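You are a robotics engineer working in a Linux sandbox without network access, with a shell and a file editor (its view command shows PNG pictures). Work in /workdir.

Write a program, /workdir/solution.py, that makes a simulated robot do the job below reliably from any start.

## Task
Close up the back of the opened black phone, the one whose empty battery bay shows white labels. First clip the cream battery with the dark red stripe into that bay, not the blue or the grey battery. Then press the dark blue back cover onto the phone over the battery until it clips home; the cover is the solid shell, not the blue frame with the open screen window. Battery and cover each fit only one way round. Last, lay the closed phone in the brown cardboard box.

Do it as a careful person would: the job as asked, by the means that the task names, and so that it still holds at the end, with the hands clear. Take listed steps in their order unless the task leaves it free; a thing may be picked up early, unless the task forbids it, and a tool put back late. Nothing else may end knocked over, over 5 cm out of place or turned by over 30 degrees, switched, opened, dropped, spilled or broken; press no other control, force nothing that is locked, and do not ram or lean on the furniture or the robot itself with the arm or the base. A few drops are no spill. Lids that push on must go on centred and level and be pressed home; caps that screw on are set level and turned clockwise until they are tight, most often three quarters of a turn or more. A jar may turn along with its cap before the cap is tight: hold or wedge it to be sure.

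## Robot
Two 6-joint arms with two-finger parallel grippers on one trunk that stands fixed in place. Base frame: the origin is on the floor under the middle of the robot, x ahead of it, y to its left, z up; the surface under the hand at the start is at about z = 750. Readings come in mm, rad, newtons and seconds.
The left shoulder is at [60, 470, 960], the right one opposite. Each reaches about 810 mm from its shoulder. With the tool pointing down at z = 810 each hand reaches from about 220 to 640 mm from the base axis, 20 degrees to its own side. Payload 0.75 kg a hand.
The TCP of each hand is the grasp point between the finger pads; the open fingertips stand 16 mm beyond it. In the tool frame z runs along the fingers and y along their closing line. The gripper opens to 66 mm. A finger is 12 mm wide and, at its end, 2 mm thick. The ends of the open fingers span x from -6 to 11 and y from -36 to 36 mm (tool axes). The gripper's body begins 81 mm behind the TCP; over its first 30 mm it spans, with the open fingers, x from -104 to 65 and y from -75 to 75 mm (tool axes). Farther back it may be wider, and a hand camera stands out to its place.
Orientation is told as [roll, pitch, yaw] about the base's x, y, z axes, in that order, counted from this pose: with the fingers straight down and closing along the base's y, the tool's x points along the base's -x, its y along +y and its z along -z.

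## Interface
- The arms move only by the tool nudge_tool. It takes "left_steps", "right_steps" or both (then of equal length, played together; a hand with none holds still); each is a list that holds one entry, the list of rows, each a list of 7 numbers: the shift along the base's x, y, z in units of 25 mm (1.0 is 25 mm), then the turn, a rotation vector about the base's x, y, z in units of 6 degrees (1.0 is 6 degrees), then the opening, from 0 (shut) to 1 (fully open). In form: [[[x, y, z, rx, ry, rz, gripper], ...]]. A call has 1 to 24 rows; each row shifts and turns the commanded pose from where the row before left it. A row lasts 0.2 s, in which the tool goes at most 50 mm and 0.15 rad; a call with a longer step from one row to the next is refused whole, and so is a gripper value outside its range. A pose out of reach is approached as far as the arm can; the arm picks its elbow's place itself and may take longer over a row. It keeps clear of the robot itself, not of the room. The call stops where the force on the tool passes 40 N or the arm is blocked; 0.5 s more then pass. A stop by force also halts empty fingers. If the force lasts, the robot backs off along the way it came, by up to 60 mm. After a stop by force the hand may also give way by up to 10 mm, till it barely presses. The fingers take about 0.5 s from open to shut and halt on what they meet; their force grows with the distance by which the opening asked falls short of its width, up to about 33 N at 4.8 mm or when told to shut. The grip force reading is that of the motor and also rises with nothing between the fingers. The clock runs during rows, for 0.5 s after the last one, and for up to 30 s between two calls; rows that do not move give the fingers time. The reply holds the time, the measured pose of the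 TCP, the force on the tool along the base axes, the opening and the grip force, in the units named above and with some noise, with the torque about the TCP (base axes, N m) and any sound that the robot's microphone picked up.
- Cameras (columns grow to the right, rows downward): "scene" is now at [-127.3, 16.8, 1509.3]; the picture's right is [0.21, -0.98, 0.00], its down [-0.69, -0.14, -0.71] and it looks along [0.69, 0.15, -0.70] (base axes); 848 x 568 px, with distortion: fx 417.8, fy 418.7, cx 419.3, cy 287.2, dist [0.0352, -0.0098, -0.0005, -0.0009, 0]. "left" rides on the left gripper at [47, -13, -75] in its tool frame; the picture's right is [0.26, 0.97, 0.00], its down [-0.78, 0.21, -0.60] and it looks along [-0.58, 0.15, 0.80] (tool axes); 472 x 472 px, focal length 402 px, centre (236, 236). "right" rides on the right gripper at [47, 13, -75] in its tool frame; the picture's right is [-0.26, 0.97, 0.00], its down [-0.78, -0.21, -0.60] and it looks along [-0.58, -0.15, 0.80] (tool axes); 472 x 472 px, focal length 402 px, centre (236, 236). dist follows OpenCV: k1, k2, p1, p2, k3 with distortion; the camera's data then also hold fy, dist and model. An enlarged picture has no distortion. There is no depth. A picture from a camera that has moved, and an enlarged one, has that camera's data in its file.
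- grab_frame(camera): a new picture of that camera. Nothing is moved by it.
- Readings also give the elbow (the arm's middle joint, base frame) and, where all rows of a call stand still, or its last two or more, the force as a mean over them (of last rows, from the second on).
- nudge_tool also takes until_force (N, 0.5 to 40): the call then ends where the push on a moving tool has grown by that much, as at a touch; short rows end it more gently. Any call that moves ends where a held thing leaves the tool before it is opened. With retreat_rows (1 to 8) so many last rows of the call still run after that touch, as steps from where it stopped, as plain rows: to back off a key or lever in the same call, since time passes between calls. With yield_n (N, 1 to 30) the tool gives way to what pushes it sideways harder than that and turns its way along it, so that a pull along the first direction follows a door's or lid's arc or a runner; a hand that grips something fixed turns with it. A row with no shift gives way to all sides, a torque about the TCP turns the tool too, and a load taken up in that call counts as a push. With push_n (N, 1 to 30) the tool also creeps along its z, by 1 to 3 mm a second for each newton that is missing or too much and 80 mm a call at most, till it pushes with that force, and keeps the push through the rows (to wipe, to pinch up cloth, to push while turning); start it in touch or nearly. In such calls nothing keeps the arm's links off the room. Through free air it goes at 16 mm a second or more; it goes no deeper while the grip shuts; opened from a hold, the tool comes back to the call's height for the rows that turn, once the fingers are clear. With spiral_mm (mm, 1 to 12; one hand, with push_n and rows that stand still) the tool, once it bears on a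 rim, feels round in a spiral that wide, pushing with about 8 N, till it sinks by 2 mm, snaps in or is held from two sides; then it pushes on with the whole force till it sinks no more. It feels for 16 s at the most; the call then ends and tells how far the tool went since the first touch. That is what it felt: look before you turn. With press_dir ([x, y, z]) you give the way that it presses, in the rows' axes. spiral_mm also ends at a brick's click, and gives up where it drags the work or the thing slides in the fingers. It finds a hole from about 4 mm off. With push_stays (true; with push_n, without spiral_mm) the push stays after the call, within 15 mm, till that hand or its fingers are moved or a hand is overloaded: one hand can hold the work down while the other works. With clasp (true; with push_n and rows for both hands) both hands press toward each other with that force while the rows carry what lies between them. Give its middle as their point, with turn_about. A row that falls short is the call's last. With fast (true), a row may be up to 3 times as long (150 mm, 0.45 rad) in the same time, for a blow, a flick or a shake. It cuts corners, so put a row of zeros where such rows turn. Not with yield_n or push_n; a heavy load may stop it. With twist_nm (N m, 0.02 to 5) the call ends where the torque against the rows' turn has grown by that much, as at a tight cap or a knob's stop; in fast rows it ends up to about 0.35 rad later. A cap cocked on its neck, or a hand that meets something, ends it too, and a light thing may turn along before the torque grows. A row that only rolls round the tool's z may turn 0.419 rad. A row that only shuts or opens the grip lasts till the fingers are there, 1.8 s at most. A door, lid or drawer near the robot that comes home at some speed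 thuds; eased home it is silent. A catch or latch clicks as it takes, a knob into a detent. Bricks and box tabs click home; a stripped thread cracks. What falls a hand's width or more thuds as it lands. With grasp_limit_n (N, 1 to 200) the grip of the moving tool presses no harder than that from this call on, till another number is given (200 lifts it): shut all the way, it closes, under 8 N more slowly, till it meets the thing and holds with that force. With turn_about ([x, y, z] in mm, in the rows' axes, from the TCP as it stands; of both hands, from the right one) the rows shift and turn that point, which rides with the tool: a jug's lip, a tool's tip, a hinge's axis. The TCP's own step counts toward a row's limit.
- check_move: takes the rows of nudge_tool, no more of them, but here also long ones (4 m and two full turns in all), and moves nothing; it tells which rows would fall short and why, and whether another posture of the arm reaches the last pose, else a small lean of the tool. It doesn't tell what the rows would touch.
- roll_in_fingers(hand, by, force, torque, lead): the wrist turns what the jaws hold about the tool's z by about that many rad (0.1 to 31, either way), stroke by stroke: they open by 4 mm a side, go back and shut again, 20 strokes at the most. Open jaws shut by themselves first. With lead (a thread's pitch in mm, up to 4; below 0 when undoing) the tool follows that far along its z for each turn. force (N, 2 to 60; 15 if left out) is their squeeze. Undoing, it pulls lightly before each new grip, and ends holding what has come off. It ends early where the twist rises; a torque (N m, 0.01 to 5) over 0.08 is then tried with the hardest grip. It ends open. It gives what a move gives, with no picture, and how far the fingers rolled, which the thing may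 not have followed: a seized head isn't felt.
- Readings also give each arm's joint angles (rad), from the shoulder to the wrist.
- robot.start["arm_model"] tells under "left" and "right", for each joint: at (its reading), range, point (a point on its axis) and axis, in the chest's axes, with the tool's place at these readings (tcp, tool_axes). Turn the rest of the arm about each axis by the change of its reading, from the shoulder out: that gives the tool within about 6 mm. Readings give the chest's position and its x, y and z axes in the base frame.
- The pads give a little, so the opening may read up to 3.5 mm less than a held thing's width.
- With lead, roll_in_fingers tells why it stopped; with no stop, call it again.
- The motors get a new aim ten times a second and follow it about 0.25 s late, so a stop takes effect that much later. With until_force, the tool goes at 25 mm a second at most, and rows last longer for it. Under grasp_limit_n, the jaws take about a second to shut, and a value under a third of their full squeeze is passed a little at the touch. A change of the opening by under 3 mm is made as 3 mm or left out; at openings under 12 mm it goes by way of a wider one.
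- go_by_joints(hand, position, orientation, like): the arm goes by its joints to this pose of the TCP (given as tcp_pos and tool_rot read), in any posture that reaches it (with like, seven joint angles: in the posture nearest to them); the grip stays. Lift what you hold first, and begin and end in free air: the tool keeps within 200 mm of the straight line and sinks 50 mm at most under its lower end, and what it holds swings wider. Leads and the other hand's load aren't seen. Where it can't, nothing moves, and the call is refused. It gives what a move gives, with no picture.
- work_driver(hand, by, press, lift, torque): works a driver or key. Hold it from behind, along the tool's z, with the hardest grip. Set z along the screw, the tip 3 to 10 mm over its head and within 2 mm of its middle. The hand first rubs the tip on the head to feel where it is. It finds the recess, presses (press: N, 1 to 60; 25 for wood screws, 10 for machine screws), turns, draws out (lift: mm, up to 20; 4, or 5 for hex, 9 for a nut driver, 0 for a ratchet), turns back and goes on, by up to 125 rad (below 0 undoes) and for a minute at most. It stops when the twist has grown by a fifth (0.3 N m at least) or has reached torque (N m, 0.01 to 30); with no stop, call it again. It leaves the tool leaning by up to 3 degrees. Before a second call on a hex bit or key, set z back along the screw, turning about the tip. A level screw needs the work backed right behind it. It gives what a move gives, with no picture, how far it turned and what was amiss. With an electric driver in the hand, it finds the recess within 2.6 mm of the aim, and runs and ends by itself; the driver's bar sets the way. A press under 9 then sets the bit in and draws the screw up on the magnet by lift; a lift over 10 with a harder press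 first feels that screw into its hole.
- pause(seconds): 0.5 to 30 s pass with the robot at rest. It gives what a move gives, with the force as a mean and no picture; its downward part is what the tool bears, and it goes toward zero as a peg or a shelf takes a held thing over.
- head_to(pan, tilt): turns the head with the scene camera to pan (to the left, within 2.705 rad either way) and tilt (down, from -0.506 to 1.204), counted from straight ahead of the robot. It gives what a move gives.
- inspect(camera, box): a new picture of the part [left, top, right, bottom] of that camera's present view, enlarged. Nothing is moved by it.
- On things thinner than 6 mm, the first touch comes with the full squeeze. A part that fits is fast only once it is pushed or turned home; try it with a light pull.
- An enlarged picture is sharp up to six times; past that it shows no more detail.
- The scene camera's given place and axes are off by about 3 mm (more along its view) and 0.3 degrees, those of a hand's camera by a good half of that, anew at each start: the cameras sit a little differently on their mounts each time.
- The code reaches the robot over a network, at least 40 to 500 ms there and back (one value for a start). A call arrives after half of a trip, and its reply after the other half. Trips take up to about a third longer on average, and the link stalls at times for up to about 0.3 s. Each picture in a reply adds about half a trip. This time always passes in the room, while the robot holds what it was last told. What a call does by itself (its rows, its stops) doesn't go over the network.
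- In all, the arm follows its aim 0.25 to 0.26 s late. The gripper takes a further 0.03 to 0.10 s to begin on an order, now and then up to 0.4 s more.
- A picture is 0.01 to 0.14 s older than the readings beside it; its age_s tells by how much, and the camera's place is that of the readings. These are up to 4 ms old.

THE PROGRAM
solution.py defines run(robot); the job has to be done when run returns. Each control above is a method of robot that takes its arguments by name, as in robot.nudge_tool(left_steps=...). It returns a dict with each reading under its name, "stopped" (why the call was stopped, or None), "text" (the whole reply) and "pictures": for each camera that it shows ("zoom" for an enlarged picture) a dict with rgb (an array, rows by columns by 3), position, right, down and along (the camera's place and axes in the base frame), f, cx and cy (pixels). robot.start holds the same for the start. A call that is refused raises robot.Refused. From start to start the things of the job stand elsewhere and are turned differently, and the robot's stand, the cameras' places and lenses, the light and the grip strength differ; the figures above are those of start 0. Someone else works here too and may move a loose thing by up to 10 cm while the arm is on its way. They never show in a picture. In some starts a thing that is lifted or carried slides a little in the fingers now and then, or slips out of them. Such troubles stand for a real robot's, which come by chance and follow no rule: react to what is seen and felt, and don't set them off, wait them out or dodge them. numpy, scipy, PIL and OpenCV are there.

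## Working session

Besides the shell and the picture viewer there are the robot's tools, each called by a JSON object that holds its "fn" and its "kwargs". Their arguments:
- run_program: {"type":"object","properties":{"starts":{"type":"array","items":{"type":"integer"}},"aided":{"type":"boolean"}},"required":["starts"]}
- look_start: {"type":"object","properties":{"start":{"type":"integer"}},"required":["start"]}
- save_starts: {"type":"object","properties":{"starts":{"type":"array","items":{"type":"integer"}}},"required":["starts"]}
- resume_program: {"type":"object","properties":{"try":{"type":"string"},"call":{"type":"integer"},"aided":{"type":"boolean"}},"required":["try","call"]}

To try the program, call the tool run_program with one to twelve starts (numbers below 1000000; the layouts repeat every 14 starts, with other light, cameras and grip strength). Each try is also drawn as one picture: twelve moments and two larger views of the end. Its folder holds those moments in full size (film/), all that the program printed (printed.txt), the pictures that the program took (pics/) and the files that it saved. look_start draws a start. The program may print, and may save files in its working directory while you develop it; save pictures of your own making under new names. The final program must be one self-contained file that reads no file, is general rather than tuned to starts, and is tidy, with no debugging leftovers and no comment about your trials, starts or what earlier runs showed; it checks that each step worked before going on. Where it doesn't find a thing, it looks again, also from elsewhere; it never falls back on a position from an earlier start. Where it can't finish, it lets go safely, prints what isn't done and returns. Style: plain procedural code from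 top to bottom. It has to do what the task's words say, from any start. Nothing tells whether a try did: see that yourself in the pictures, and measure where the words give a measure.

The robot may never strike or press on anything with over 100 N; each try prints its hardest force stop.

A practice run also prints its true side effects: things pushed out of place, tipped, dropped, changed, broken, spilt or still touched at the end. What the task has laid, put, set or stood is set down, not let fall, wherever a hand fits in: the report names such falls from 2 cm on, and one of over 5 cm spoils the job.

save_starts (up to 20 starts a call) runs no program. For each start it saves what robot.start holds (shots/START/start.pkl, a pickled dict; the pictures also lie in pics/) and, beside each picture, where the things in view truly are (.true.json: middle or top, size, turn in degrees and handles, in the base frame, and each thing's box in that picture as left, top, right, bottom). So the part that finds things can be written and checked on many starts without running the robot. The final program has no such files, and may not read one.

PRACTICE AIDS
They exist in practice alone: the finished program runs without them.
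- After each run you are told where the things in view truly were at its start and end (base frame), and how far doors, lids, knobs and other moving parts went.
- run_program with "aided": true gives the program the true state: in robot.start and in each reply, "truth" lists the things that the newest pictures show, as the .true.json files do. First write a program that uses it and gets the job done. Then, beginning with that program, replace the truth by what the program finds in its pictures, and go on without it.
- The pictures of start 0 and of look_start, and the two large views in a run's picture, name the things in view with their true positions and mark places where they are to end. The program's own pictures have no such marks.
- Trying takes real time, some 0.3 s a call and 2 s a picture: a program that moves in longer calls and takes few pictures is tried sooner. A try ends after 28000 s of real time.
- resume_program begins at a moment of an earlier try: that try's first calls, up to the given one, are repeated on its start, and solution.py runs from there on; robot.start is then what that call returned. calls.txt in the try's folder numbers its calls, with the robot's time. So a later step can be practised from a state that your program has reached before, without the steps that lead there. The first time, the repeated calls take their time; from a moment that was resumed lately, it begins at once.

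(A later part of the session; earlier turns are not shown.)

{"fn": "run_program", "kwargs": {"starts": [100,101,102,103,104,105,106,107,108,109,110,111]}}

```text
start 100: the program ran to its end; ended at 417 s after 277 calls; force stops 0; side effects: none; picture: runs/063_start100/film.png
truly, at the start (base frame, mm): opened keypad phone middle [311.0, -18.0, 756.0], turned 81.0 degrees; box for repaired phones top [557.0, -44.0, 752.0], turned -10.0 degrees; cream phone battery middle [350.0, -100.0, 788.0], turned 90.0 degrees; hot air heat knob middle [419.0, -252.0, 808.0], turned to -0.0 degrees (shut -120.0, open 120.0); small transformer middle [354.0, -101.0, 767.0], turned 90.0 degrees; hot air switch middle [424.0, -295.0, 807.0], turned to 12.0 degrees (shut 12.0, open -12.0); phone back cover middle [350.0, 150.0, 781.0], turned 90.0 degrees; hot air station middle [495.0, -266.0, 817.0], turned -90.0 degrees; solder wire spool middle [366.0, 150.0, 763.0], turned 90.0 degrees; hot air handpiece middle [534.0, -188.0, 795.0], turned -180.0 degrees; hot air station flex middle [463.0, 118.0, 757.0]; hot air cradle middle [543.0, -188.0, 780.0], turned 90.0 degrees; grey phone battery middle [495.0, 200.0, 753.0], turned 172.0 degrees; hot air station plug middle [460.0, 350.0, 783.0], turned 90.0 degrees; box for repaired phones middle [557.0, -44.0, 780.0], turned -10.0 degrees; blue phone battery middle [555.0, 175.0, 753.0], turned -160.0 degrees
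truly, at the end (base frame, mm): opened keypad phone middle [551.0, -47.0, 759.0], turned 92.0 degrees; box for repaired phones top [556.0, -44.0, 752.0], turned -10.0 degrees; hot air switch middle [424.0, -295.0, 807.0], turned to 12.0 degrees (shut 12.0, open -12.0); green flux lid middle [280.0, 480.0, 771.0], turned 90.0 degrees; hot air heat knob middle [419.0, -252.0, 808.0], turned to -0.0 degrees (shut -120.0, open 120.0); flux jar middle [280.0, 480.0, 762.0], turned 90.0 degrees; hot air station plug middle [460.0, 350.0, 783.0], turned 90.0 degrees; solder wire spool middle [366.0, 150.0, 763.0], turned 90.0 degrees; hot air station middle [495.0, -266.0, 817.0], turned -90.0 degrees; small transformer middle [355.0, -100.0, 767.0], turned 90.0 degrees; parts tray middle [280.0, 600.0, 759.0], turned 90.0 degrees; grey phone battery middle [495.0, 200.0, 753.0], turned 172.0 degrees; hot air station flex middle [463.0, 118.0, 757.0]; hot air handpiece middle [534.0, -188.0, 795.0], turned -180.0 degrees; hot air cradle middle [543.0, -188.0, 780.0], turned 90.0 degrees; blue phone battery middle [555.0, 175.0, 753.0], turned -160.0 degrees
truly, parts that move: hot air heat knob turns from -120 (shut) to 120 (open) degrees: -0 at the start, -0 to -0 on the way, -0 at the end; hot air switch turns from 12 (shut) to -12 (open) degrees: 12 at the start, 12 to 12 on the way, 12 at the end
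Trouble while trying to clip the battery into the phone: the right arm was stopped: stopped in row 18 (right hand): the held thing left the tool; the commanded pose is now the measured one
Trouble while trying to lay the phone in the box: the closed phone is not where the right hand expects it
Done.

start 101: the program ran to its end; ended at 316 s after 201 calls; force stops 0; side effects: none; picture: runs/063_start101/film.png
truly, at the start (base frame, mm): opened keypad phone middle [313.0, 17.0, 756.0], turned 64.0 degrees; box for repaired phones top [581.0, -29.0, 752.0], turned 102.0 degrees; cream phone battery middle [350.0, -100.0, 788.0], turned 90.0 degrees; small transformer middle [354.0, -101.0, 767.0], turned 90.0 degrees; hot air heat knob middle [419.0, -252.0, 808.0], turned to -0.0 degrees (shut -120.0, open 120.0); hot air switch middle [424.0, -295.0, 807.0], turned to 12.0 degrees (shut 12.0, open -12.0); phone back cover middle [350.0, 150.0, 781.0], turned 90.0 degrees; hot air station middle [495.0, -266.0, 817.0], turned -90.0 degrees; solder wire spool middle [366.0, 150.0, 763.0], turned 90.0 degrees; hot air handpiece middle [534.0, -188.0, 795.0], turned -180.0 degrees; hot air cradle middle [543.0, -188.0, 780.0], turned 90.0 degrees; hot air station flex middle [463.0, 118.0, 757.0]; grey phone battery middle [495.0, 200.0, 753.0], turned 172.0 degrees; box for repaired phones middle [581.0, -29.0, 780.0], turned 102.0 degrees; hot air station plug middle [460.0, 350.0, 783.0], turned 90.0 degrees; blue phone battery middle [555.0, 175.0, 753.0], turned -160.0 degrees
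truly, at the end (base frame, mm): opened keypad phone middle [580.0, -45.0, 759.0], turned 105.0 degrees; box for repaired phones top [580.0, -29.0, 752.0], turned 102.0 degrees; hot air switch middle [424.0, -295.0, 807.0], turned to 12.0 degrees (shut 12.0, open -12.0); green flux lid middle [280.0, 480.0, 771.0], turned 90.0 degrees; hot air heat knob middle [419.0, -252.0, 808.0], turned to -0.0 degrees (shut -120.0, open 120.0); flux jar middle [280.0, 480.0, 762.0], turned 90.0 degrees; hot air station plug middle [460.0, 350.0, 783.0], turned 90.0 degrees; solder wire spool middle [366.0, 150.0, 763.0], turned 90.0 degrees; hot air station middle [495.0, -266.0, 817.0], turned -90.0 degrees; charging hub plug middle [460.0, 447.0, 783.0], turned 90.0 degrees; small transformer middle [355.0, -100.0, 767.0], turned 90.0 degrees; parts tray middle [280.0, 600.0, 759.0], turned 90.0 degrees; grey phone battery middle [495.0, 200.0, 753.0], turned 172.0 degrees; hot air station flex middle [463.0, 118.0, 757.0]; hot air handpiece middle [534.0, -188.0, 795.0], turned -180.0 degrees; hot air cradle middle [543.0, -188.0, 780.0], turned 90.0 degrees
truly, parts that move: hot air heat knob turns from -120 (shut) to 120 (open) degrees: -0 at the start, -0 to -0 on the way, -0 at the end; hot air switch turns from 12 (shut) to -12 (open) degrees: 12 at the start, 12 to 12 on the way, 12 at the end
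Done.

start 102: the program ran to its end; ended at 297 s after 192 calls; force stops 0; side effects: none; picture: runs/063_start102/film.png
truly, at the start (base frame, mm): opened keypad phone middle [313.0, 2.0, 756.0], turned 72.0 degrees; box for repaired phones top [520.0, -27.0, 758.0], turned 76.0 degrees; phone back cover middle [350.0, 150.0, 781.0], turned 90.0 degrees; solder wire spool middle [366.0, 150.0, 763.0], turned 90.0 degrees; hot air station flex middle [462.0, 116.0, 758.0]; grey phone battery middle [495.0, 200.0, 753.0], turned 172.0 degrees; cream phone battery middle [350.0, -100.0, 788.0], turned 90.0 degrees; small transformer middle [354.0, -101.0, 767.0], turned 90.0 degrees; hot air station plug middle [460.0, 350.0, 783.0], turned 90.0 degrees; blue phone battery middle [555.0, 175.0, 753.0], turned -160.0 degrees; box for repaired phones middle [522.0, -28.0, 785.0], turned 76.0 degrees; hot air heat knob middle [419.0, -252.0, 808.0], turned to -0.0 degrees (shut -120.0, open 120.0); hot air switch middle [424.0, -295.0, 807.0], turned to 12.0 degrees (shut 12.0, open -12.0); hot air station middle [495.0, -266.0, 817.0], turned -90.0 degrees; charging hub plug middle [460.0, 447.0, 783.0], turned 90.0 degrees; cream socket adaptor middle [689.0, 233.0, 841.0], turned 80.0 degrees
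truly, at the end (base frame, mm): opened keypad phone middle [530.0, -38.0, 762.0], turned -24.0 degrees; box for repaired phones top [521.0, -27.0, 756.0], turned 75.0 degrees; hot air switch middle [424.0, -295.0, 807.0], turned to 12.0 degrees (shut 12.0, open -12.0); green flux lid middle [280.0, 480.0, 771.0], turned 90.0 degrees; hot air heat knob middle [419.0, -252.0, 808.0], turned to -0.0 degrees (shut -120.0, open 120.0); flux jar middle [280.0, 480.0, 762.0], turned 90.0 degrees; hot air station plug middle [460.0, 350.0, 783.0], turned 90.0 degrees; solder wire spool middle [366.0, 150.0, 763.0], turned 90.0 degrees; hot air station middle [495.0, -266.0, 817.0], turned -90.0 degrees; charging hub plug middle [460.0, 447.0, 783.0], turned 90.0 degrees; small transformer middle [354.0, -100.0, 767.0], turned 90.0 degrees; parts tray middle [280.0, 600.0, 759.0], turned 90.0 degrees; grey phone battery middle [495.0, 200.0, 753.0], turned 172.0 degrees; hot air station flex middle [463.0, 117.0, 759.0]; hot air handpiece middle [534.0, -188.0, 795.0], turned -180.0 degrees; hot air cradle middle [543.0, -188.0, 780.0], turned 90.0 degrees
truly, parts that move: hot air heat knob turns from -120 (shut) to 120 (open) degrees: -0 at the start, -0 to -0 on the way, -0 at the end; hot air switch turns from 12 (shut) to -12 (open) degrees: 12 at the start, 12 to 12 on the way, 12 at the end
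Done.

start 103: the program ran to its end; ended at 323 s after 204 calls; force stops 0; side effects: none; picture: runs/063_start103/film.png
truly, at the start (base frame, mm): opened keypad phone middle [358.0, -4.0, 756.0], turned 58.0 degrees; box for repaired phones top [532.0, -66.0, 752.0], turned 85.0 degrees; cream phone battery middle [350.0, -150.0, 788.0], turned 90.0 degrees; hot air heat knob middle [419.0, -302.0, 808.0], turned to -0.0 degrees (shut -120.0, open 120.0); small transformer middle [354.0, -151.0, 767.0], turned 90.0 degrees; phone back cover middle [350.0, 100.0, 781.0], turned 90.0 degrees; hot air station middle [495.0, -316.0, 817.0], turned -90.0 degrees; solder wire spool middle [366.0, 100.0, 763.0], turned 90.0 degrees; hot air switch middle [424.0, -345.0, 807.0], turned to 12.0 degrees (shut 12.0, open -12.0); hot air handpiece middle [534.0, -238.0, 795.0], turned -180.0 degrees; hot air cradle middle [543.0, -238.0, 780.0], turned 90.0 degrees; box for repaired phones middle [532.0, -66.0, 780.0], turned 85.0 degrees; hot air station flex middle [463.0, 68.0, 757.0]; hot air station plug middle [460.0, 300.0, 783.0], turned 90.0 degrees; grey phone battery middle [495.0, 150.0, 753.0], turned 172.0 degrees; blue phone battery middle [555.0, 125.0, 753.0], turned -160.0 degrees
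truly, at the end (base frame, mm): opened keypad phone middle [533.0, -77.0, 759.0], turned 89.0 degrees; box for repaired phones top [532.0, -66.0, 752.0], turned 85.0 degrees; green flux lid middle [280.0, 430.0, 771.0], turned 90.0 degrees; flux jar middle [280.0, 430.0, 762.0], turned 90.0 degrees; hot air heat knob middle [419.0, -302.0, 808.0], turned to -0.0 degrees (shut -120.0, open 120.0); hot air switch middle [424.0, -345.0, 807.0], turned to 12.0 degrees (shut 12.0, open -12.0); hot air station plug middle [460.0, 300.0, 783.0], turned 90.0 degrees; charging hub plug middle [460.0, 397.0, 783.0], turned 90.0 degrees; hot air station middle [495.0, -316.0, 817.0], turned -90.0 degrees; small transformer middle [354.0, -150.0, 767.0], turned 90.0 degrees; parts tray middle [280.0, 550.0, 759.0], turned 90.0 degrees; black phone charger middle [460.0, 494.0, 792.0], turned 90.0 degrees; solder wire spool middle [366.0, 100.0, 763.0], turned 90.0 degrees; hot air handpiece middle [534.0, -238.0, 795.0], turned -180.0 degrees; hot air cradle middle [543.0, -238.0, 780.0], turned 90.0 degrees; grey phone battery middle [495.0, 150.0, 753.0], turned 172.0 degrees
truly, parts that move: hot air heat knob turns from -120 (shut) to 120 (open) degrees: -0 at the start, -0 to -0 on the way, -0 at the end; hot air switch turns from 12 (shut) to -12 (open) degrees: 12 at the start, 12 to 12 on the way, 12 at the end
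Done.

start 104: the program ran to its end; ended at 401 s after 202 calls; force stops 0; side effects: none; picture: runs/063_start104/film.png
truly, at the start (base frame, mm): opened keypad phone middle [278.0, 25.0, 756.0], turned -129.0 degrees; box for repaired phones top [575.0, -22.0, 752.0], turned -77.0 degrees; cream phone battery middle [350.0, -100.0, 788.0], turned 90.0 degrees; small transformer middle [354.0, -101.0, 767.0], turned 90.0 degrees; phone back cover middle [350.0, 150.0, 781.0], turned 90.0 degrees; solder wire spool middle [366.0, 150.0, 763.0], turned 90.0 degrees; hot air heat knob middle [419.0, -252.0, 808.0], turned to -0.0 degrees (shut -120.0, open 120.0); hot air switch middle [424.0, -295.0, 807.0], turned to 12.0 degrees (shut 12.0, open -12.0); hot air station flex middle [463.0, 118.0, 757.0]; hot air station middle [495.0, -266.0, 817.0], turned -90.0 degrees; hot air station plug middle [460.0, 350.0, 783.0], turned 90.0 degrees; grey phone battery middle [495.0, 200.0, 753.0], turned 172.0 degrees; hot air handpiece middle [534.0, -188.0, 795.0], turned -180.0 degrees; hot air cradle middle [543.0, -188.0, 780.0], turned 90.0 degrees; blue phone battery middle [555.0, 175.0, 753.0], turned -160.0 degrees; box for repaired phones middle [575.0, -22.0, 780.0], turned -77.0 degrees
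truly, at the end (base frame, mm): opened keypad phone middle [578.0, -37.0, 759.0], turned 106.0 degrees; box for repaired phones top [575.0, -22.0, 752.0], turned -77.0 degrees; hot air switch middle [424.0, -295.0, 807.0], turned to 12.0 degrees (shut 12.0, open -12.0); hot air heat knob middle [419.0, -252.0, 808.0], turned to -0.0 degrees (shut -120.0, open 120.0); green flux lid middle [280.0, 480.0, 771.0], turned 90.0 degrees; flux jar middle [280.0, 480.0, 762.0], turned 90.0 degrees; hot air station plug middle [460.0, 350.0, 783.0], turned 90.0 degrees; solder wire spool middle [366.0, 150.0, 763.0], turned 90.0 degrees; hot air station middle [495.0, -266.0, 817.0], turned -90.0 degrees; small transformer middle [354.0, -100.0, 767.0], turned 90.0 degrees; parts tray middle [280.0, 600.0, 759.0], turned 90.0 degrees; grey phone battery middle [495.0, 200.0, 753.0], turned 172.0 degrees; hot air station flex middle [463.0, 118.0, 757.0]; hot air handpiece middle [534.0, -188.0, 795.0], turned -180.0 degrees; hot air cradle middle [543.0, -188.0, 780.0], turned 90.0 degrees; blue phone battery middle [555.0, 175.0, 753.0], turned -160.0 degrees
truly, parts that move: hot air heat knob turns from -120 (shut) to 120 (open) degrees: -0 at the start, -0 to -0 on the way, -0 at the end; hot air switch turns from 12 (shut) to -12 (open) degrees: 12 at the start, 12 to 12 on the way, 12 at the end
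Done.

start 105: the program ran to its end; ended at 311 s after 202 calls; force stops 0; side effects: none; picture: runs/063_start105/film.png
truly, at the start (base frame, mm): opened keypad phone middle [319.0, 0.0, 756.0], turned -130.0 degrees; box for repaired phones top [554.0, 12.0, 752.0], turned -3.0 degrees; phone back cover middle [350.0, 150.0, 781.0], turned 90.0 degrees; solder wire spool middle [366.0, 150.0, 763.0], turned 90.0 degrees; hot air station flex middle [463.0, 118.0, 757.0]; grey phone battery middle [495.0, 200.0, 753.0], turned 172.0 degrees; hot air station plug middle [460.0, 350.0, 783.0], turned 90.0 degrees; cream phone battery middle [350.0, -100.0, 788.0], turned 90.0 degrees; blue phone battery middle [555.0, 175.0, 753.0], turned -160.0 degrees; small transformer middle [354.0, -101.0, 767.0], turned 90.0 degrees; hot air heat knob middle [419.0, -252.0, 808.0], turned to -0.0 degrees (shut -120.0, open 120.0); charging hub plug middle [460.0, 447.0, 783.0], turned 90.0 degrees; box for repaired phones middle [554.0, 12.0, 780.0], turned -3.0 degrees; cream socket adaptor middle [689.0, 233.0, 841.0], turned 80.0 degrees; hot air switch middle [424.0, -295.0, 807.0], turned to 12.0 degrees (shut 12.0, open -12.0); green flux lid middle [280.0, 480.0, 771.0], turned 90.0 degrees
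truly, at the end (base frame, mm): opened keypad phone middle [556.0, 11.0, 759.0], turned -99.0 degrees; box for repaired phones top [553.0, 12.0, 752.0], turned -3.0 degrees; hot air switch middle [424.0, -295.0, 807.0], turned to 12.0 degrees (shut 12.0, open -12.0); hot air heat knob middle [419.0, -252.0, 808.0], turned to -0.0 degrees (shut -120.0, open 120.0); green flux lid middle [280.0, 480.0, 771.0], turned 90.0 degrees; flux jar middle [280.0, 480.0, 762.0], turned 90.0 degrees; hot air station plug middle [460.0, 350.0, 783.0], turned 90.0 degrees; hot air station middle [495.0, -266.0, 817.0], turned -90.0 degrees; solder wire spool middle [366.0, 150.0, 763.0], turned 90.0 degrees; charging hub plug middle [460.0, 447.0, 783.0], turned 90.0 degrees; small transformer middle [354.0, -101.0, 767.0], turned 90.0 degrees; black phone charger middle [460.0, 544.0, 792.0], turned 90.0 degrees; parts tray middle [280.0, 600.0, 759.0], turned 90.0 degrees; grey phone battery middle [495.0, 200.0, 753.0], turned 172.0 degrees; hot air station flex middle [463.0, 118.0, 757.0]; hot air handpiece middle [534.0, -188.0, 795.0], turned -180.0 degrees
truly, parts that move: hot air heat knob turns from -120 (shut) to 120 (open) degrees: -0 at the start, -0 to -0 on the way, -0 at the end; hot air switch turns from 12 (shut) to -12 (open) degrees: 12 at the start, 12 to 12 on the way, 12 at the end
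Done.

start 106: the program ran to its end; ended at 419 s after 243 calls; force stops 0; side effects: none; picture: runs/063_start106/film.png
truly, at the start (base frame, mm): opened keypad phone middle [268.0, -12.0, 756.0], turned 107.0 degrees; box for repaired phones top [574.0, -39.0, 752.0], turned 174.0 degrees; phone back cover middle [350.0, 100.0, 781.0], turned 90.0 degrees; solder wire spool middle [366.0, 100.0, 763.0], turned 90.0 degrees; cream phone battery middle [350.0, -150.0, 788.0], turned 90.0 degrees; hot air station flex middle [463.0, 68.0, 757.0]; small transformer middle [354.0, -151.0, 767.0], turned 90.0 degrees; grey phone battery middle [495.0, 150.0, 753.0], turned 172.0 degrees; hot air heat knob middle [419.0, -302.0, 808.0], turned to -0.0 degrees (shut -120.0, open 120.0); hot air station plug middle [460.0, 300.0, 783.0], turned 90.0 degrees; blue phone battery middle [555.0, 125.0, 753.0], turned -160.0 degrees; hot air switch middle [424.0, -345.0, 807.0], turned to 12.0 degrees (shut 12.0, open -12.0); hot air station middle [495.0, -316.0, 817.0], turned -90.0 degrees; hot air handpiece middle [534.0, -238.0, 795.0], turned -180.0 degrees; box for repaired phones middle [574.0, -39.0, 780.0], turned 174.0 degrees; hot air cradle middle [543.0, -238.0, 780.0], turned 90.0 degrees
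truly, at the end (base frame, mm): opened keypad phone middle [562.0, -33.0, 759.0], turned 98.0 degrees; box for repaired phones top [573.0, -39.0, 752.0], turned 174.0 degrees; green flux lid middle [280.0, 430.0, 771.0], turned 90.0 degrees; flux jar middle [280.0, 430.0, 762.0], turned 90.0 degrees; hot air heat knob middle [419.0, -302.0, 808.0], turned to -0.0 degrees (shut -120.0, open 120.0); hot air switch middle [424.0, -345.0, 807.0], turned to 12.0 degrees (shut 12.0, open -12.0); hot air station plug middle [460.0, 300.0, 783.0], turned 90.0 degrees; charging hub plug middle [460.0, 397.0, 783.0], turned 90.0 degrees; hot air station middle [495.0, -316.0, 817.0], turned -90.0 degrees; small transformer middle [354.0, -151.0, 767.0], turned 90.0 degrees; parts tray middle [280.0, 550.0, 759.0], turned 90.0 degrees; black phone charger middle [460.0, 494.0, 792.0], turned 90.0 degrees; solder wire spool middle [366.0, 101.0, 763.0], turned 88.0 degrees; hot air handpiece middle [534.0, -238.0, 795.0], turned -180.0 degrees; hot air cradle middle [543.0, -238.0, 780.0], turned 90.0 degrees; grey phone battery middle [495.0, 150.0, 753.0], turned 172.0 degrees
truly, parts that move: hot air heat knob turns from -120 (shut) to 120 (open) degrees: -0 at the start, -0 to -0 on the way, -0 at the end; hot air switch turns from 12 (shut) to -12 (open) degrees: 12 at the start, 12 to 12 on the way, 12 at the end
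Trouble while trying to clip the battery into the phone: the right arm was stopped: stopped in row 16 (right hand): the held thing left the tool; the commanded pose is now the measured one
Trouble while trying to clip the battery into the phone: the right arm was stopped: stopped in row 1 (right hand): the held thing left the tool; the commanded pose is now the measured one
Trouble while trying to press the back cover home: the left arm was stopped: stopped in row 13 (left hand): the held thing left the tool; the commanded pose is now the measured one
Done.

start 107: the program ran to its end; ended at 503 s after 323 calls; force stops 0; side effects: none; picture: runs/063_start107/film.png
truly, at the start (base frame, mm): opened keypad phone middle [287.0, 9.0, 756.0], turned -37.0 degrees; box for repaired phones top [557.0, -8.0, 752.0], turned -63.0 degrees; cream phone battery middle [350.0, -100.0, 788.0], turned 90.0 degrees; small transformer middle [355.0, -100.0, 767.0], turned 90.0 degrees; hot air heat knob middle [419.0, -252.0, 808.0], turned to -0.0 degrees (shut -120.0, open 120.0); hot air switch middle [424.0, -295.0, 807.0], turned to 12.0 degrees (shut 12.0, open -12.0); phone back cover middle [350.0, 150.0, 781.0], turned 90.0 degrees; hot air station middle [495.0, -266.0, 817.0], turned -90.0 degrees; solder wire spool middle [365.0, 150.0, 763.0], turned 90.0 degrees; hot air handpiece middle [534.0, -188.0, 795.0], turned -180.0 degrees; hot air cradle middle [543.0, -188.0, 780.0], turned 90.0 degrees; box for repaired phones middle [557.0, -8.0, 780.0], turned -63.0 degrees; hot air station flex middle [463.0, 118.0, 757.0]; hot air station plug middle [460.0, 350.0, 783.0], turned 90.0 degrees; grey phone battery middle [495.0, 200.0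, 753.0], turned 172.0 degrees; blue phone battery middle [555.0, 175.0, 753.0], turned -160.0 degrees
truly, at the end (base frame, mm): opened keypad phone middle [267.0, 2.0, 756.0], turned 0.0 degrees; box for repaired phones top [557.0, -8.0, 752.0], turned -63.0 degrees; green flux lid middle [280.0, 480.0, 771.0], turned 90.0 degrees; hot air switch middle [424.0, -295.0, 807.0], turned to 12.0 degrees (shut 12.0, open -12.0); hot air heat knob middle [419.0, -252.0, 808.0], turned to -0.0 degrees (shut -120.0, open 120.0); flux jar middle [280.0, 480.0, 762.0], turned 90.0 degrees; hot air station plug middle [460.0, 350.0, 783.0], turned 90.0 degrees; phone back cover middle [350.0, 150.0, 781.0], turned 90.0 degrees; solder wire spool middle [365.0, 150.0, 763.0], turned 90.0 degrees; hot air station middle [495.0, -266.0, 817.0], turned -90.0 degrees; charging hub plug middle [460.0, 447.0, 783.0], turned 90.0 degrees; cream phone battery middle [350.0, -100.0, 788.0], turned 90.0 degrees; small transformer middle [355.0, -100.0, 767.0], turned 90.0 degrees; parts tray middle [280.0, 600.0, 759.0], turned 90.0 degrees; black phone charger middle [460.0, 544.0, 792.0], turned 90.0 degrees; grey phone battery middle [495.0, 200.0, 753.0], turned 172.0 degrees
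truly, parts that move: hot air heat knob turns from -120 (shut) to 120 (open) degrees: -0 at the start, -0 to -0 on the way, -0 at the end; hot air switch turns from 12 (shut) to -12 (open) degrees: 12 at the start, 12 to 12 on the way, 12 at the end
Trouble while trying to clip the battery into the phone: the battery has been moved
Trouble while trying to clip the battery into the phone: the battery has been moved
Trouble while trying to clip the battery into the phone: the battery has been moved
Trouble while trying to clip the battery into the phone: the battery has been moved
Trouble while trying to clip the battery into the phone: the battery has been moved
Trouble while trying to clip the battery into the phone: the battery has been moved
Trouble while trying to clip the battery into the phone: the battery has been moved
Trouble while trying to clip the battery into the phone: the battery has been moved
Trouble while trying to clip the battery into the phone: the battery has been moved
Trouble while trying to clip the battery into the phone: the battery has been moved
Trouble while trying to clip the battery into the phone: the battery has been moved
Trouble while trying to clip the battery into the phone: the battery has been moved
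Trouble while trying to clip the battery into the phone: the battery has been moved
Trouble while trying to clip the battery into the phone: the battery has been moved
Trouble while trying to clip the battery into the phone: the battery has been moved
Not done: clip the battery into the phone, press the back cover home, lay the phone in the box

start 108: the program ran to its end; ended at 352 s after 224 calls; force stops 0; side effects: none; picture: runs/063_start108/film.png
truly, at the start (base frame, mm): opened keypad phone middle [263.0, 4.0, 756.0], turned 125.0 degrees; box for repaired phones top [550.0, 38.0, 752.0], turned -180.0 degrees; phone back cover middle [350.0, 150.0, 781.0], turned 90.0 degrees; cream phone battery middle [350.0, -100.0, 788.0], turned 90.0 degrees; solder wire spool middle [366.0, 150.0, 763.0], turned 90.0 degrees; hot air heat knob middle [419.0, -252.0, 808.0], turned to -0.0 degrees (shut -120.0, open 120.0); small transformer middle [354.0, -101.0, 767.0], turned 90.0 degrees; hot air switch middle [424.0, -295.0, 807.0], turned to 12.0 degrees (shut 12.0, open -12.0); hot air station middle [495.0, -266.0, 817.0], turned -90.0 degrees; hot air station flex middle [463.0, 118.0, 757.0]; grey phone battery middle [495.0, 200.0, 753.0], turned 172.0 degrees; hot air handpiece middle [534.0, -188.0, 795.0], turned -180.0 degrees; hot air station plug middle [460.0, 350.0, 783.0], turned 90.0 degrees; hot air cradle middle [543.0, -188.0, 780.0], turned 90.0 degrees; box for repaired phones middle [550.0, 38.0, 780.0], turned -180.0 degrees; blue phone battery middle [555.0, 175.0, 753.0], turned -160.0 degrees
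truly, at the end (base frame, mm): opened keypad phone middle [552.0, 41.0, 759.0], turned -98.0 degrees; box for repaired phones top [549.0, 38.0, 752.0], turned -180.0 degrees; hot air switch middle [424.0, -295.0, 807.0], turned to 12.0 degrees (shut 12.0, open -12.0); hot air heat knob middle [419.0, -252.0, 808.0], turned to -0.0 degrees (shut -120.0, open 120.0); green flux lid middle [280.0, 480.0, 771.0], turned 90.0 degrees; flux jar middle [280.0, 480.0, 762.0], turned 90.0 degrees; hot air station plug middle [460.0, 350.0, 783.0], turned 90.0 degrees; solder wire spool middle [366.0, 150.0, 763.0], turned 90.0 degrees; hot air station middle [495.0, -266.0, 817.0], turned -90.0 degrees; charging hub plug middle [460.0, 447.0, 783.0], turned 90.0 degrees; small transformer middle [354.0, -100.0, 767.0], turned 90.0 degrees; parts tray middle [280.0, 600.0, 759.0], turned 90.0 degrees; grey phone battery middle [495.0, 200.0, 753.0], turned 172.0 degrees; hot air station flex middle [463.0, 118.0, 757.0]; hot air handpiece middle [534.0, -188.0, 795.0], turned -180.0 degrees; hot air cradle middle [543.0, -188.0, 780.0], turned 90.0 degrees
truly, parts that move: hot air heat knob turns from -120 (shut) to 120 (open) degrees: -0 at the start, -0 to -0 on the way, -0 at the end; hot air switch turns from 12 (shut) to -12 (open) degrees: 12 at the start, 12 to 12 on the way, 12 at the end
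Trouble while trying to clip the battery into the phone: the right arm was stopped: stopped in row 16 (right hand): the held thing left the tool; the commanded pose is now the measured one
Done.

start 109: the program ran to its end; ended at 368 s after 220 calls; force stops 0; side effects: none; picture: runs/063_start109/film.png
truly, at the start (base frame, mm): opened keypad phone middle [358.0, -21.0, 756.0], turned 92.0 degrees; box for repaired phones top [593.0, -57.0, 758.0], turned -21.0 degrees; cream phone battery middle [400.0, -150.0, 788.0], turned 90.0 degrees; small transformer middle [404.0, -151.0, 767.0], turned 90.0 degrees; phone back cover middle [400.0, 100.0, 781.0], turned 90.0 degrees; solder wire spool middle [416.0, 100.0, 763.0], turned 90.0 degrees; hot air heat knob middle [469.0, -302.0, 808.0], turned to -0.0 degrees (shut -120.0, open 120.0); hot air switch middle [474.0, -345.0, 807.0], turned to 12.0 degrees (shut 12.0, open -12.0); hot air station middle [545.0, -316.0, 817.0], turned -90.0 degrees; hot air station flex middle [513.0, 67.0, 758.0]; hot air station plug middle [510.0, 300.0, 783.0], turned 90.0 degrees; grey phone battery middle [545.0, 150.0, 753.0], turned 172.0 degrees; hot air handpiece middle [584.0, -238.0, 795.0], turned -180.0 degrees; box for repaired phones middle [594.0, -57.0, 785.0], turned -21.0 degrees; hot air cradle middle [593.0, -238.0, 780.0], turned 90.0 degrees; blue phone battery middle [605.0, 125.0, 753.0], turned -160.0 degrees
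truly, at the end (base frame, mm): opened keypad phone middle [275.0, -26.0, 756.0], turned 0.0 degrees; box for repaired phones top [626.0, -58.0, 760.0], turned -18.0 degrees; green flux lid middle [330.0, 430.0, 771.0], turned 90.0 degrees; flux jar middle [330.0, 430.0, 762.0], turned 90.0 degrees; hot air heat knob middle [469.0, -302.0, 808.0], turned to -0.0 degrees (shut -120.0, open 120.0); hot air switch middle [474.0, -345.0, 807.0], turned to 12.0 degrees (shut 12.0, open -12.0); small transformer middle [404.0, -151.0, 767.0], turned 90.0 degrees; hot air station plug middle [510.0, 300.0, 783.0], turned 90.0 degrees; parts tray middle [330.0, 550.0, 759.0], turned 90.0 degrees; charging hub plug middle [510.0, 397.0, 783.0], turned 90.0 degrees; hot air station middle [545.0, -316.0, 817.0], turned -90.0 degrees; solder wire spool middle [416.0, 100.0, 763.0], turned 90.0 degrees; black phone charger middle [510.0, 494.0, 792.0], turned 90.0 degrees; phone back cover middle [275.0, -26.0, 759.0], turned 0.0 degrees; hot air handpiece middle [584.0, -238.0, 795.0], turned -180.0 degrees; grey phone battery middle [545.0, 150.0, 753.0], turned 172.0 degrees
truly, parts that move: hot air heat knob turns from -120 (shut) to 120 (open) degrees: -0 at the start, -0 to -0 on the way, -0 at the end; hot air switch turns from 12 (shut) to -12 (open) degrees: 12 at the start, 12 to 12 on the way, 12 at the end
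Trouble while trying to lay the phone in the box: the box is no longer where it was
Trouble while trying to lay the phone in the box: no hand reaches into the box
Trouble while trying to lay the phone in the box: no hand reaches into the box
Trouble while trying to lay the phone in the box: no hand reaches into the box
Trouble while trying to lay the phone in the box: no hand reaches into the box
Trouble while trying to lay the phone in the box: no hand reaches into the box
Trouble while trying to lay the phone in the box: no hand reaches into the box
Trouble while trying to lay the phone in the box: no hand reaches into the box
Trouble while trying to lay the phone in the box: no hand reaches into the box
Trouble while trying to lay the phone in the box: no hand reaches into the box
Trouble while trying to lay the phone in the box: no hand reaches into the box
Trouble while trying to lay the phone in the box: no hand reaches into the box
Trouble while trying to lay the phone in the box: no hand reaches into the box
Trouble while trying to lay the phone in the box: no hand reaches into the box
Trouble while trying to lay the phone in the box: no hand reaches into the box
Not done: lay the phone in the box

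start 110: the program ran to its end; ended at 565 s after 299 calls; force stops 0; side effects: none; picture: runs/063_start110/film.png
truly, at the start (base frame, mm): opened keypad phone middle [297.0, 64.0, 756.0], turned 76.0 degrees; box for repaired phones top [535.0, 0.0, 752.0], turned 96.0 degrees; cream phone battery middle [350.0, -100.0, 788.0], turned 90.0 degrees; hot air heat knob middle [419.0, -252.0, 808.0], turned to -0.0 degrees (shut -120.0, open 120.0); small transformer middle [354.0, -101.0, 767.0], turned 90.0 degrees; hot air switch middle [424.0, -295.0, 807.0], turned to 12.0 degrees (shut 12.0, open -12.0); hot air station middle [495.0, -266.0, 817.0], turned -90.0 degrees; phone back cover middle [350.0, 150.0, 781.0], turned 90.0 degrees; solder wire spool middle [366.0, 150.0, 763.0], turned 90.0 degrees; hot air handpiece middle [534.0, -188.0, 795.0], turned -180.0 degrees; hot air cradle middle [543.0, -188.0, 780.0], turned 90.0 degrees; hot air station flex middle [463.0, 118.0, 757.0]; box for repaired phones middle [535.0, 0.0, 780.0], turned 96.0 degrees; hot air station plug middle [460.0, 350.0, 783.0], turned 90.0 degrees; grey phone battery middle [495.0, 200.0, 753.0], turned 172.0 degrees; blue phone battery middle [555.0, 175.0, 753.0], turned -160.0 degrees
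truly, at the end (base frame, mm): opened keypad phone middle [540.0, -25.0, 759.0], turned 93.0 degrees; box for repaired phones top [534.0, 0.0, 752.0], turned 96.0 degrees; hot air switch middle [424.0, -295.0, 807.0], turned to 12.0 degrees (shut 12.0, open -12.0); hot air heat knob middle [419.0, -252.0, 808.0], turned to -0.0 degrees (shut -120.0, open 120.0); green flux lid middle [280.0, 480.0, 771.0], turned 90.0 degrees; flux jar middle [280.0, 480.0, 762.0], turned 90.0 degrees; hot air station plug middle [460.0, 350.0, 783.0], turned 90.0 degrees; solder wire spool middle [366.0, 150.0, 763.0], turned 90.0 degrees; hot air station middle [495.0, -266.0, 817.0], turned -90.0 degrees; small transformer middle [354.0, -100.0, 767.0], turned 90.0 degrees; parts tray middle [280.0, 600.0, 759.0], turned 90.0 degrees; grey phone battery middle [495.0, 200.0, 753.0], turned 172.0 degrees; hot air station flex middle [463.0, 118.0, 757.0]; hot air handpiece middle [534.0, -188.0, 795.0], turned -180.0 degrees; hot air cradle middle [543.0, -188.0, 780.0], turned 90.0 degrees; blue phone battery middle [555.0, 175.0, 753.0], turned -160.0 degrees
truly, parts that move: hot air heat knob turns from -120 (shut) to 120 (open) degrees: -0 at the start, -0 to -0 on the way, -0 at the end; hot air switch turns from 12 (shut) to -12 (open) degrees: 12 at the start, 12 to 12 on the way, 12 at the end
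Trouble while trying to clip the battery into the phone: the right arm was stopped: stopped in row 8 (right hand): the held thing left the tool; the commanded pose is now the measured one
Done.

start 111: the program ran to its end; ended at 366 s after 217 calls; force stops 0; side effects: none; picture: runs/063_start111/film.png
truly, at the start (base frame, mm): opened keypad phone middle [330.0, 14.0, 756.0], turned 89.0 degrees; box for repaired phones top [505.0, 11.0, 757.0], turned -87.0 degrees; cream phone battery middle [350.0, -50.0, 788.0], turned 90.0 degrees; small transformer middle [354.0, -51.0, 767.0], turned 90.0 degrees; hot air heat knob middle [419.0, -202.0, 808.0], turned to -0.0 degrees (shut -120.0, open 120.0); hot air switch middle [424.0, -245.0, 807.0], turned to 12.0 degrees (shut 12.0, open -12.0); hot air station middle [495.0, -216.0, 817.0], turned -90.0 degrees; box for repaired phones middle [506.0, 11.0, 785.0], turned -87.0 degrees; phone back cover middle [350.0, 200.0, 781.0], turned 90.0 degrees; hot air handpiece middle [534.0, -138.0, 795.0], turned -180.0 degrees; solder wire spool middle [366.0, 200.0, 763.0], turned 90.0 degrees; hot air cradle middle [543.0, -138.0, 780.0], turned 90.0 degrees; hot air station flex middle [465.0, 167.0, 760.0]; grey phone battery middle [495.0, 250.0, 753.0], turned 172.0 degrees; hot air station plug middle [460.0, 400.0, 783.0], turned 90.0 degrees; blue phone battery middle [555.0, 225.0, 753.0], turned -160.0 degrees
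truly, at the end (base frame, mm): opened keypad phone middle [500.0, 22.0, 762.0], turned -88.0 degrees; box for repaired phones top [506.0, 11.0, 756.0], turned -86.0 degrees; hot air switch middle [424.0, -245.0, 807.0], turned to 12.0 degrees (shut 12.0, open -12.0); solder wire spool middle [366.0, 200.0, 763.0], turned 90.0 degrees; hot air heat knob middle [419.0, -202.0, 808.0], turned to -0.0 degrees (shut -120.0, open 120.0); hot air station plug middle [460.0, 400.0, 783.0], turned 90.0 degrees; green flux lid middle [280.0, 530.0, 771.0], turned 90.0 degrees; flux jar middle [280.0, 530.0, 762.0], turned 90.0 degrees; hot air station middle [495.0, -216.0, 817.0], turned -90.0 degrees; charging hub plug middle [460.0, 497.0, 783.0], turned 90.0 degrees; grey phone battery middle [495.0, 250.0, 753.0], turned 172.0 degrees; hot air station flex middle [465.0, 167.0, 759.0]; small transformer middle [354.0, -50.0, 767.0], turned 90.0 degrees; black phone charger middle [460.0, 594.0, 792.0], turned 90.0 degrees; blue phone battery middle [555.0, 225.0, 753.0], turned -160.0 degrees; parts tray middle [280.0, 650.0, 759.0], turned 90.0 degrees
truly, parts that move: hot air heat knob turns from -120 (shut) to 120 (open) degrees: -0 at the start, -0 to -0 on the way, -0 at the end; hot air switch turns from 12 (shut) to -12 (open) degrees: 12 at the start, 12 to 12 on the way, 12 at the end
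Done.
```

View /workdir/runs/063_start107/film.png

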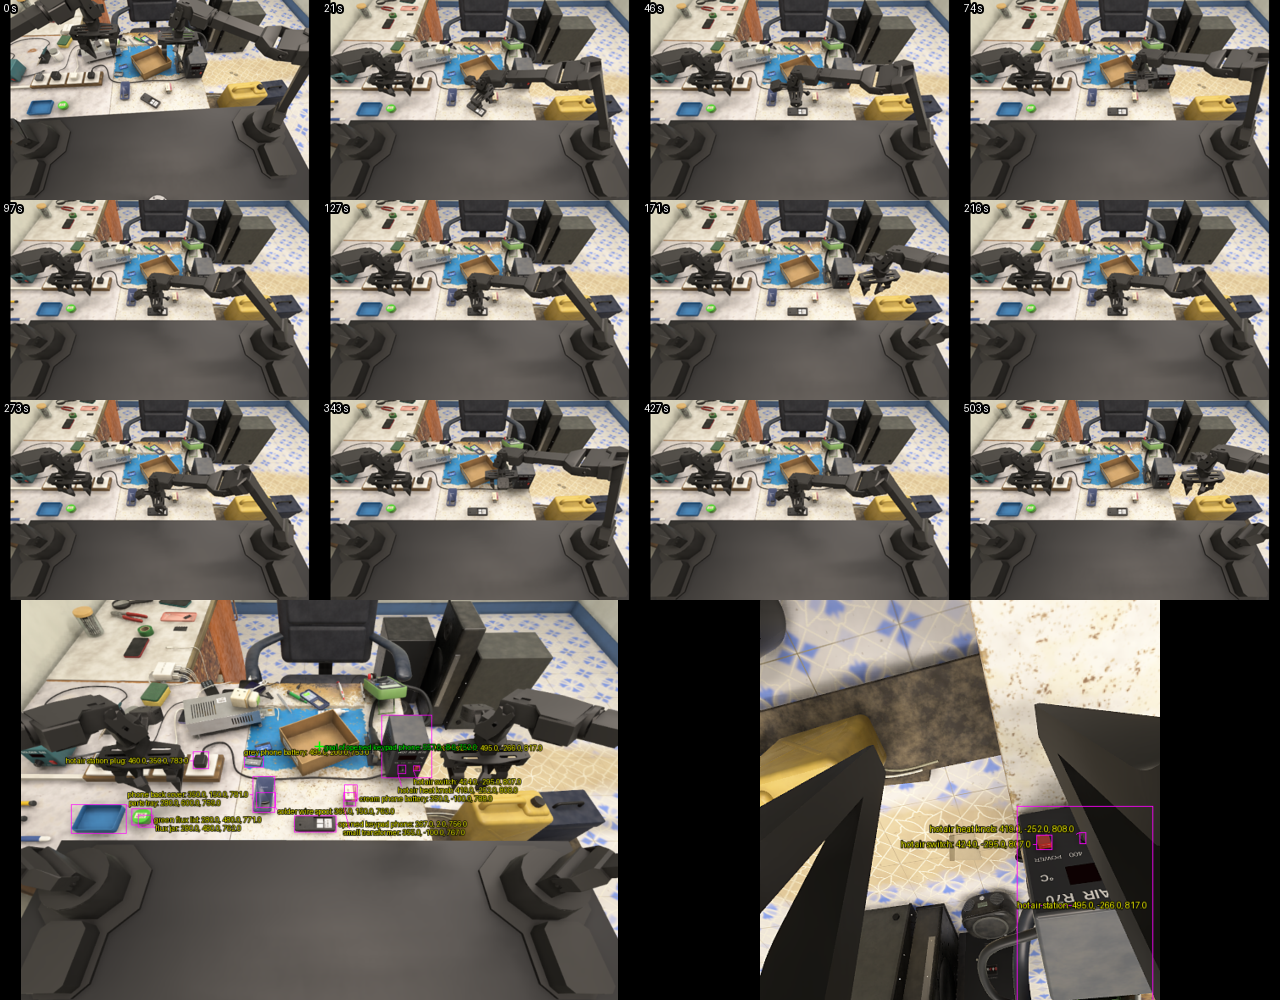

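View /workdir/runs/063_start109/film.png

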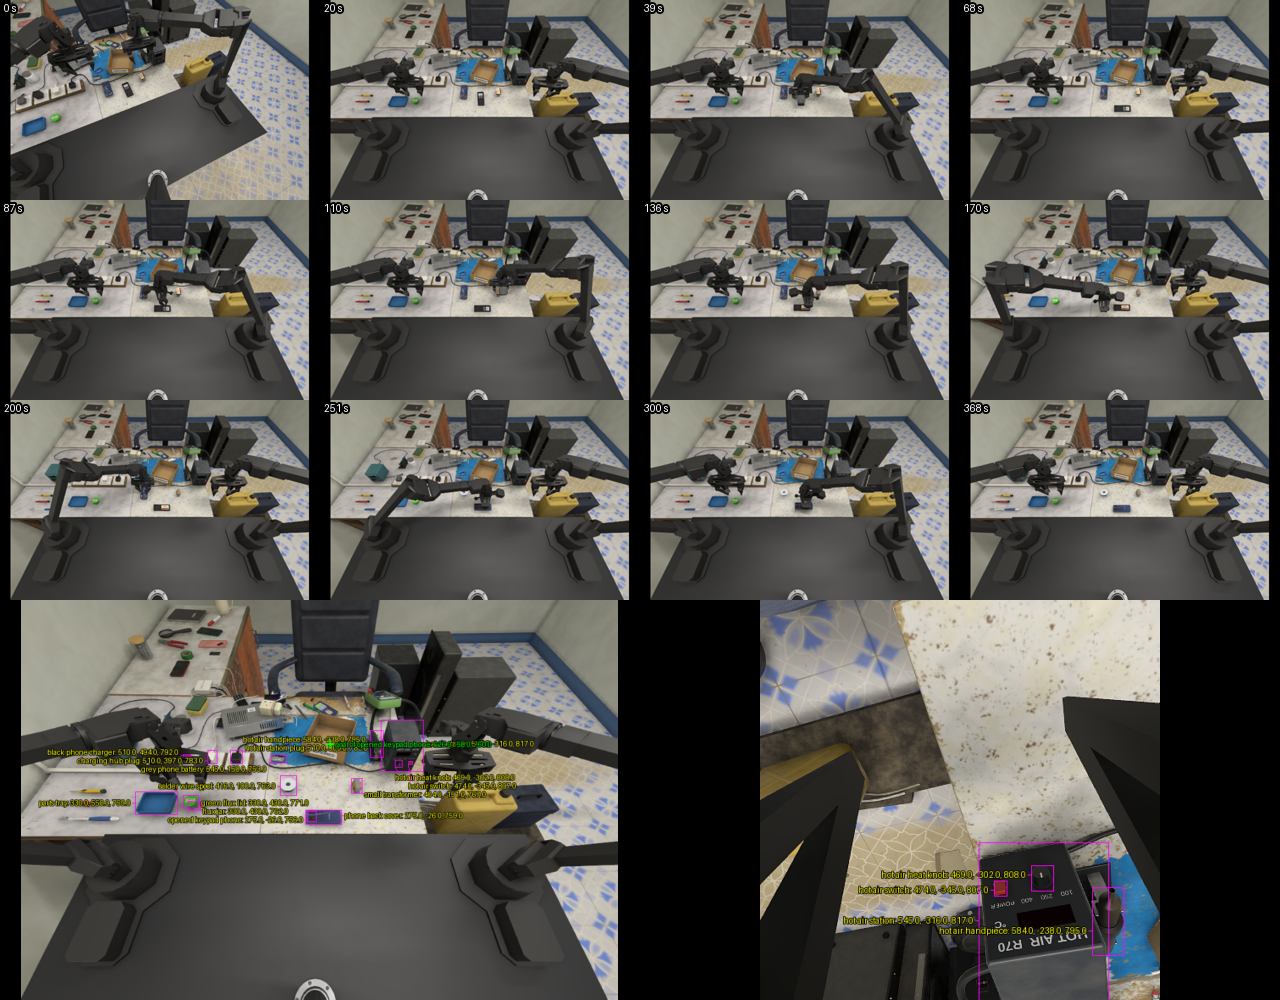

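```bash
cd /workdir && ls src && wc -l src/* && grep -n "has been moved\|no hand reaches into\|no longer where" src/*
```

```text
a_motion.py
b_vision.py
c_room.py
d_seeing.py
e_handling.py
f_job.py
g_run.py
z_run.py
  292 src/a_motion.py
  265 src/b_vision.py
   90 src/c_room.py
  184 src/d_seeing.py
  396 src/e_handling.py
  350 src/f_job.py
   63 src/g_run.py
   13 src/z_run.py
 1653 total
src/e_handling.py:222:        raise Trouble(f"the {name} has been moved")
src/f_job.py:287:    raise Trouble("no hand reaches into the box")
src/f_job.py:342:        raise Trouble("the box is no longer where it was")
```

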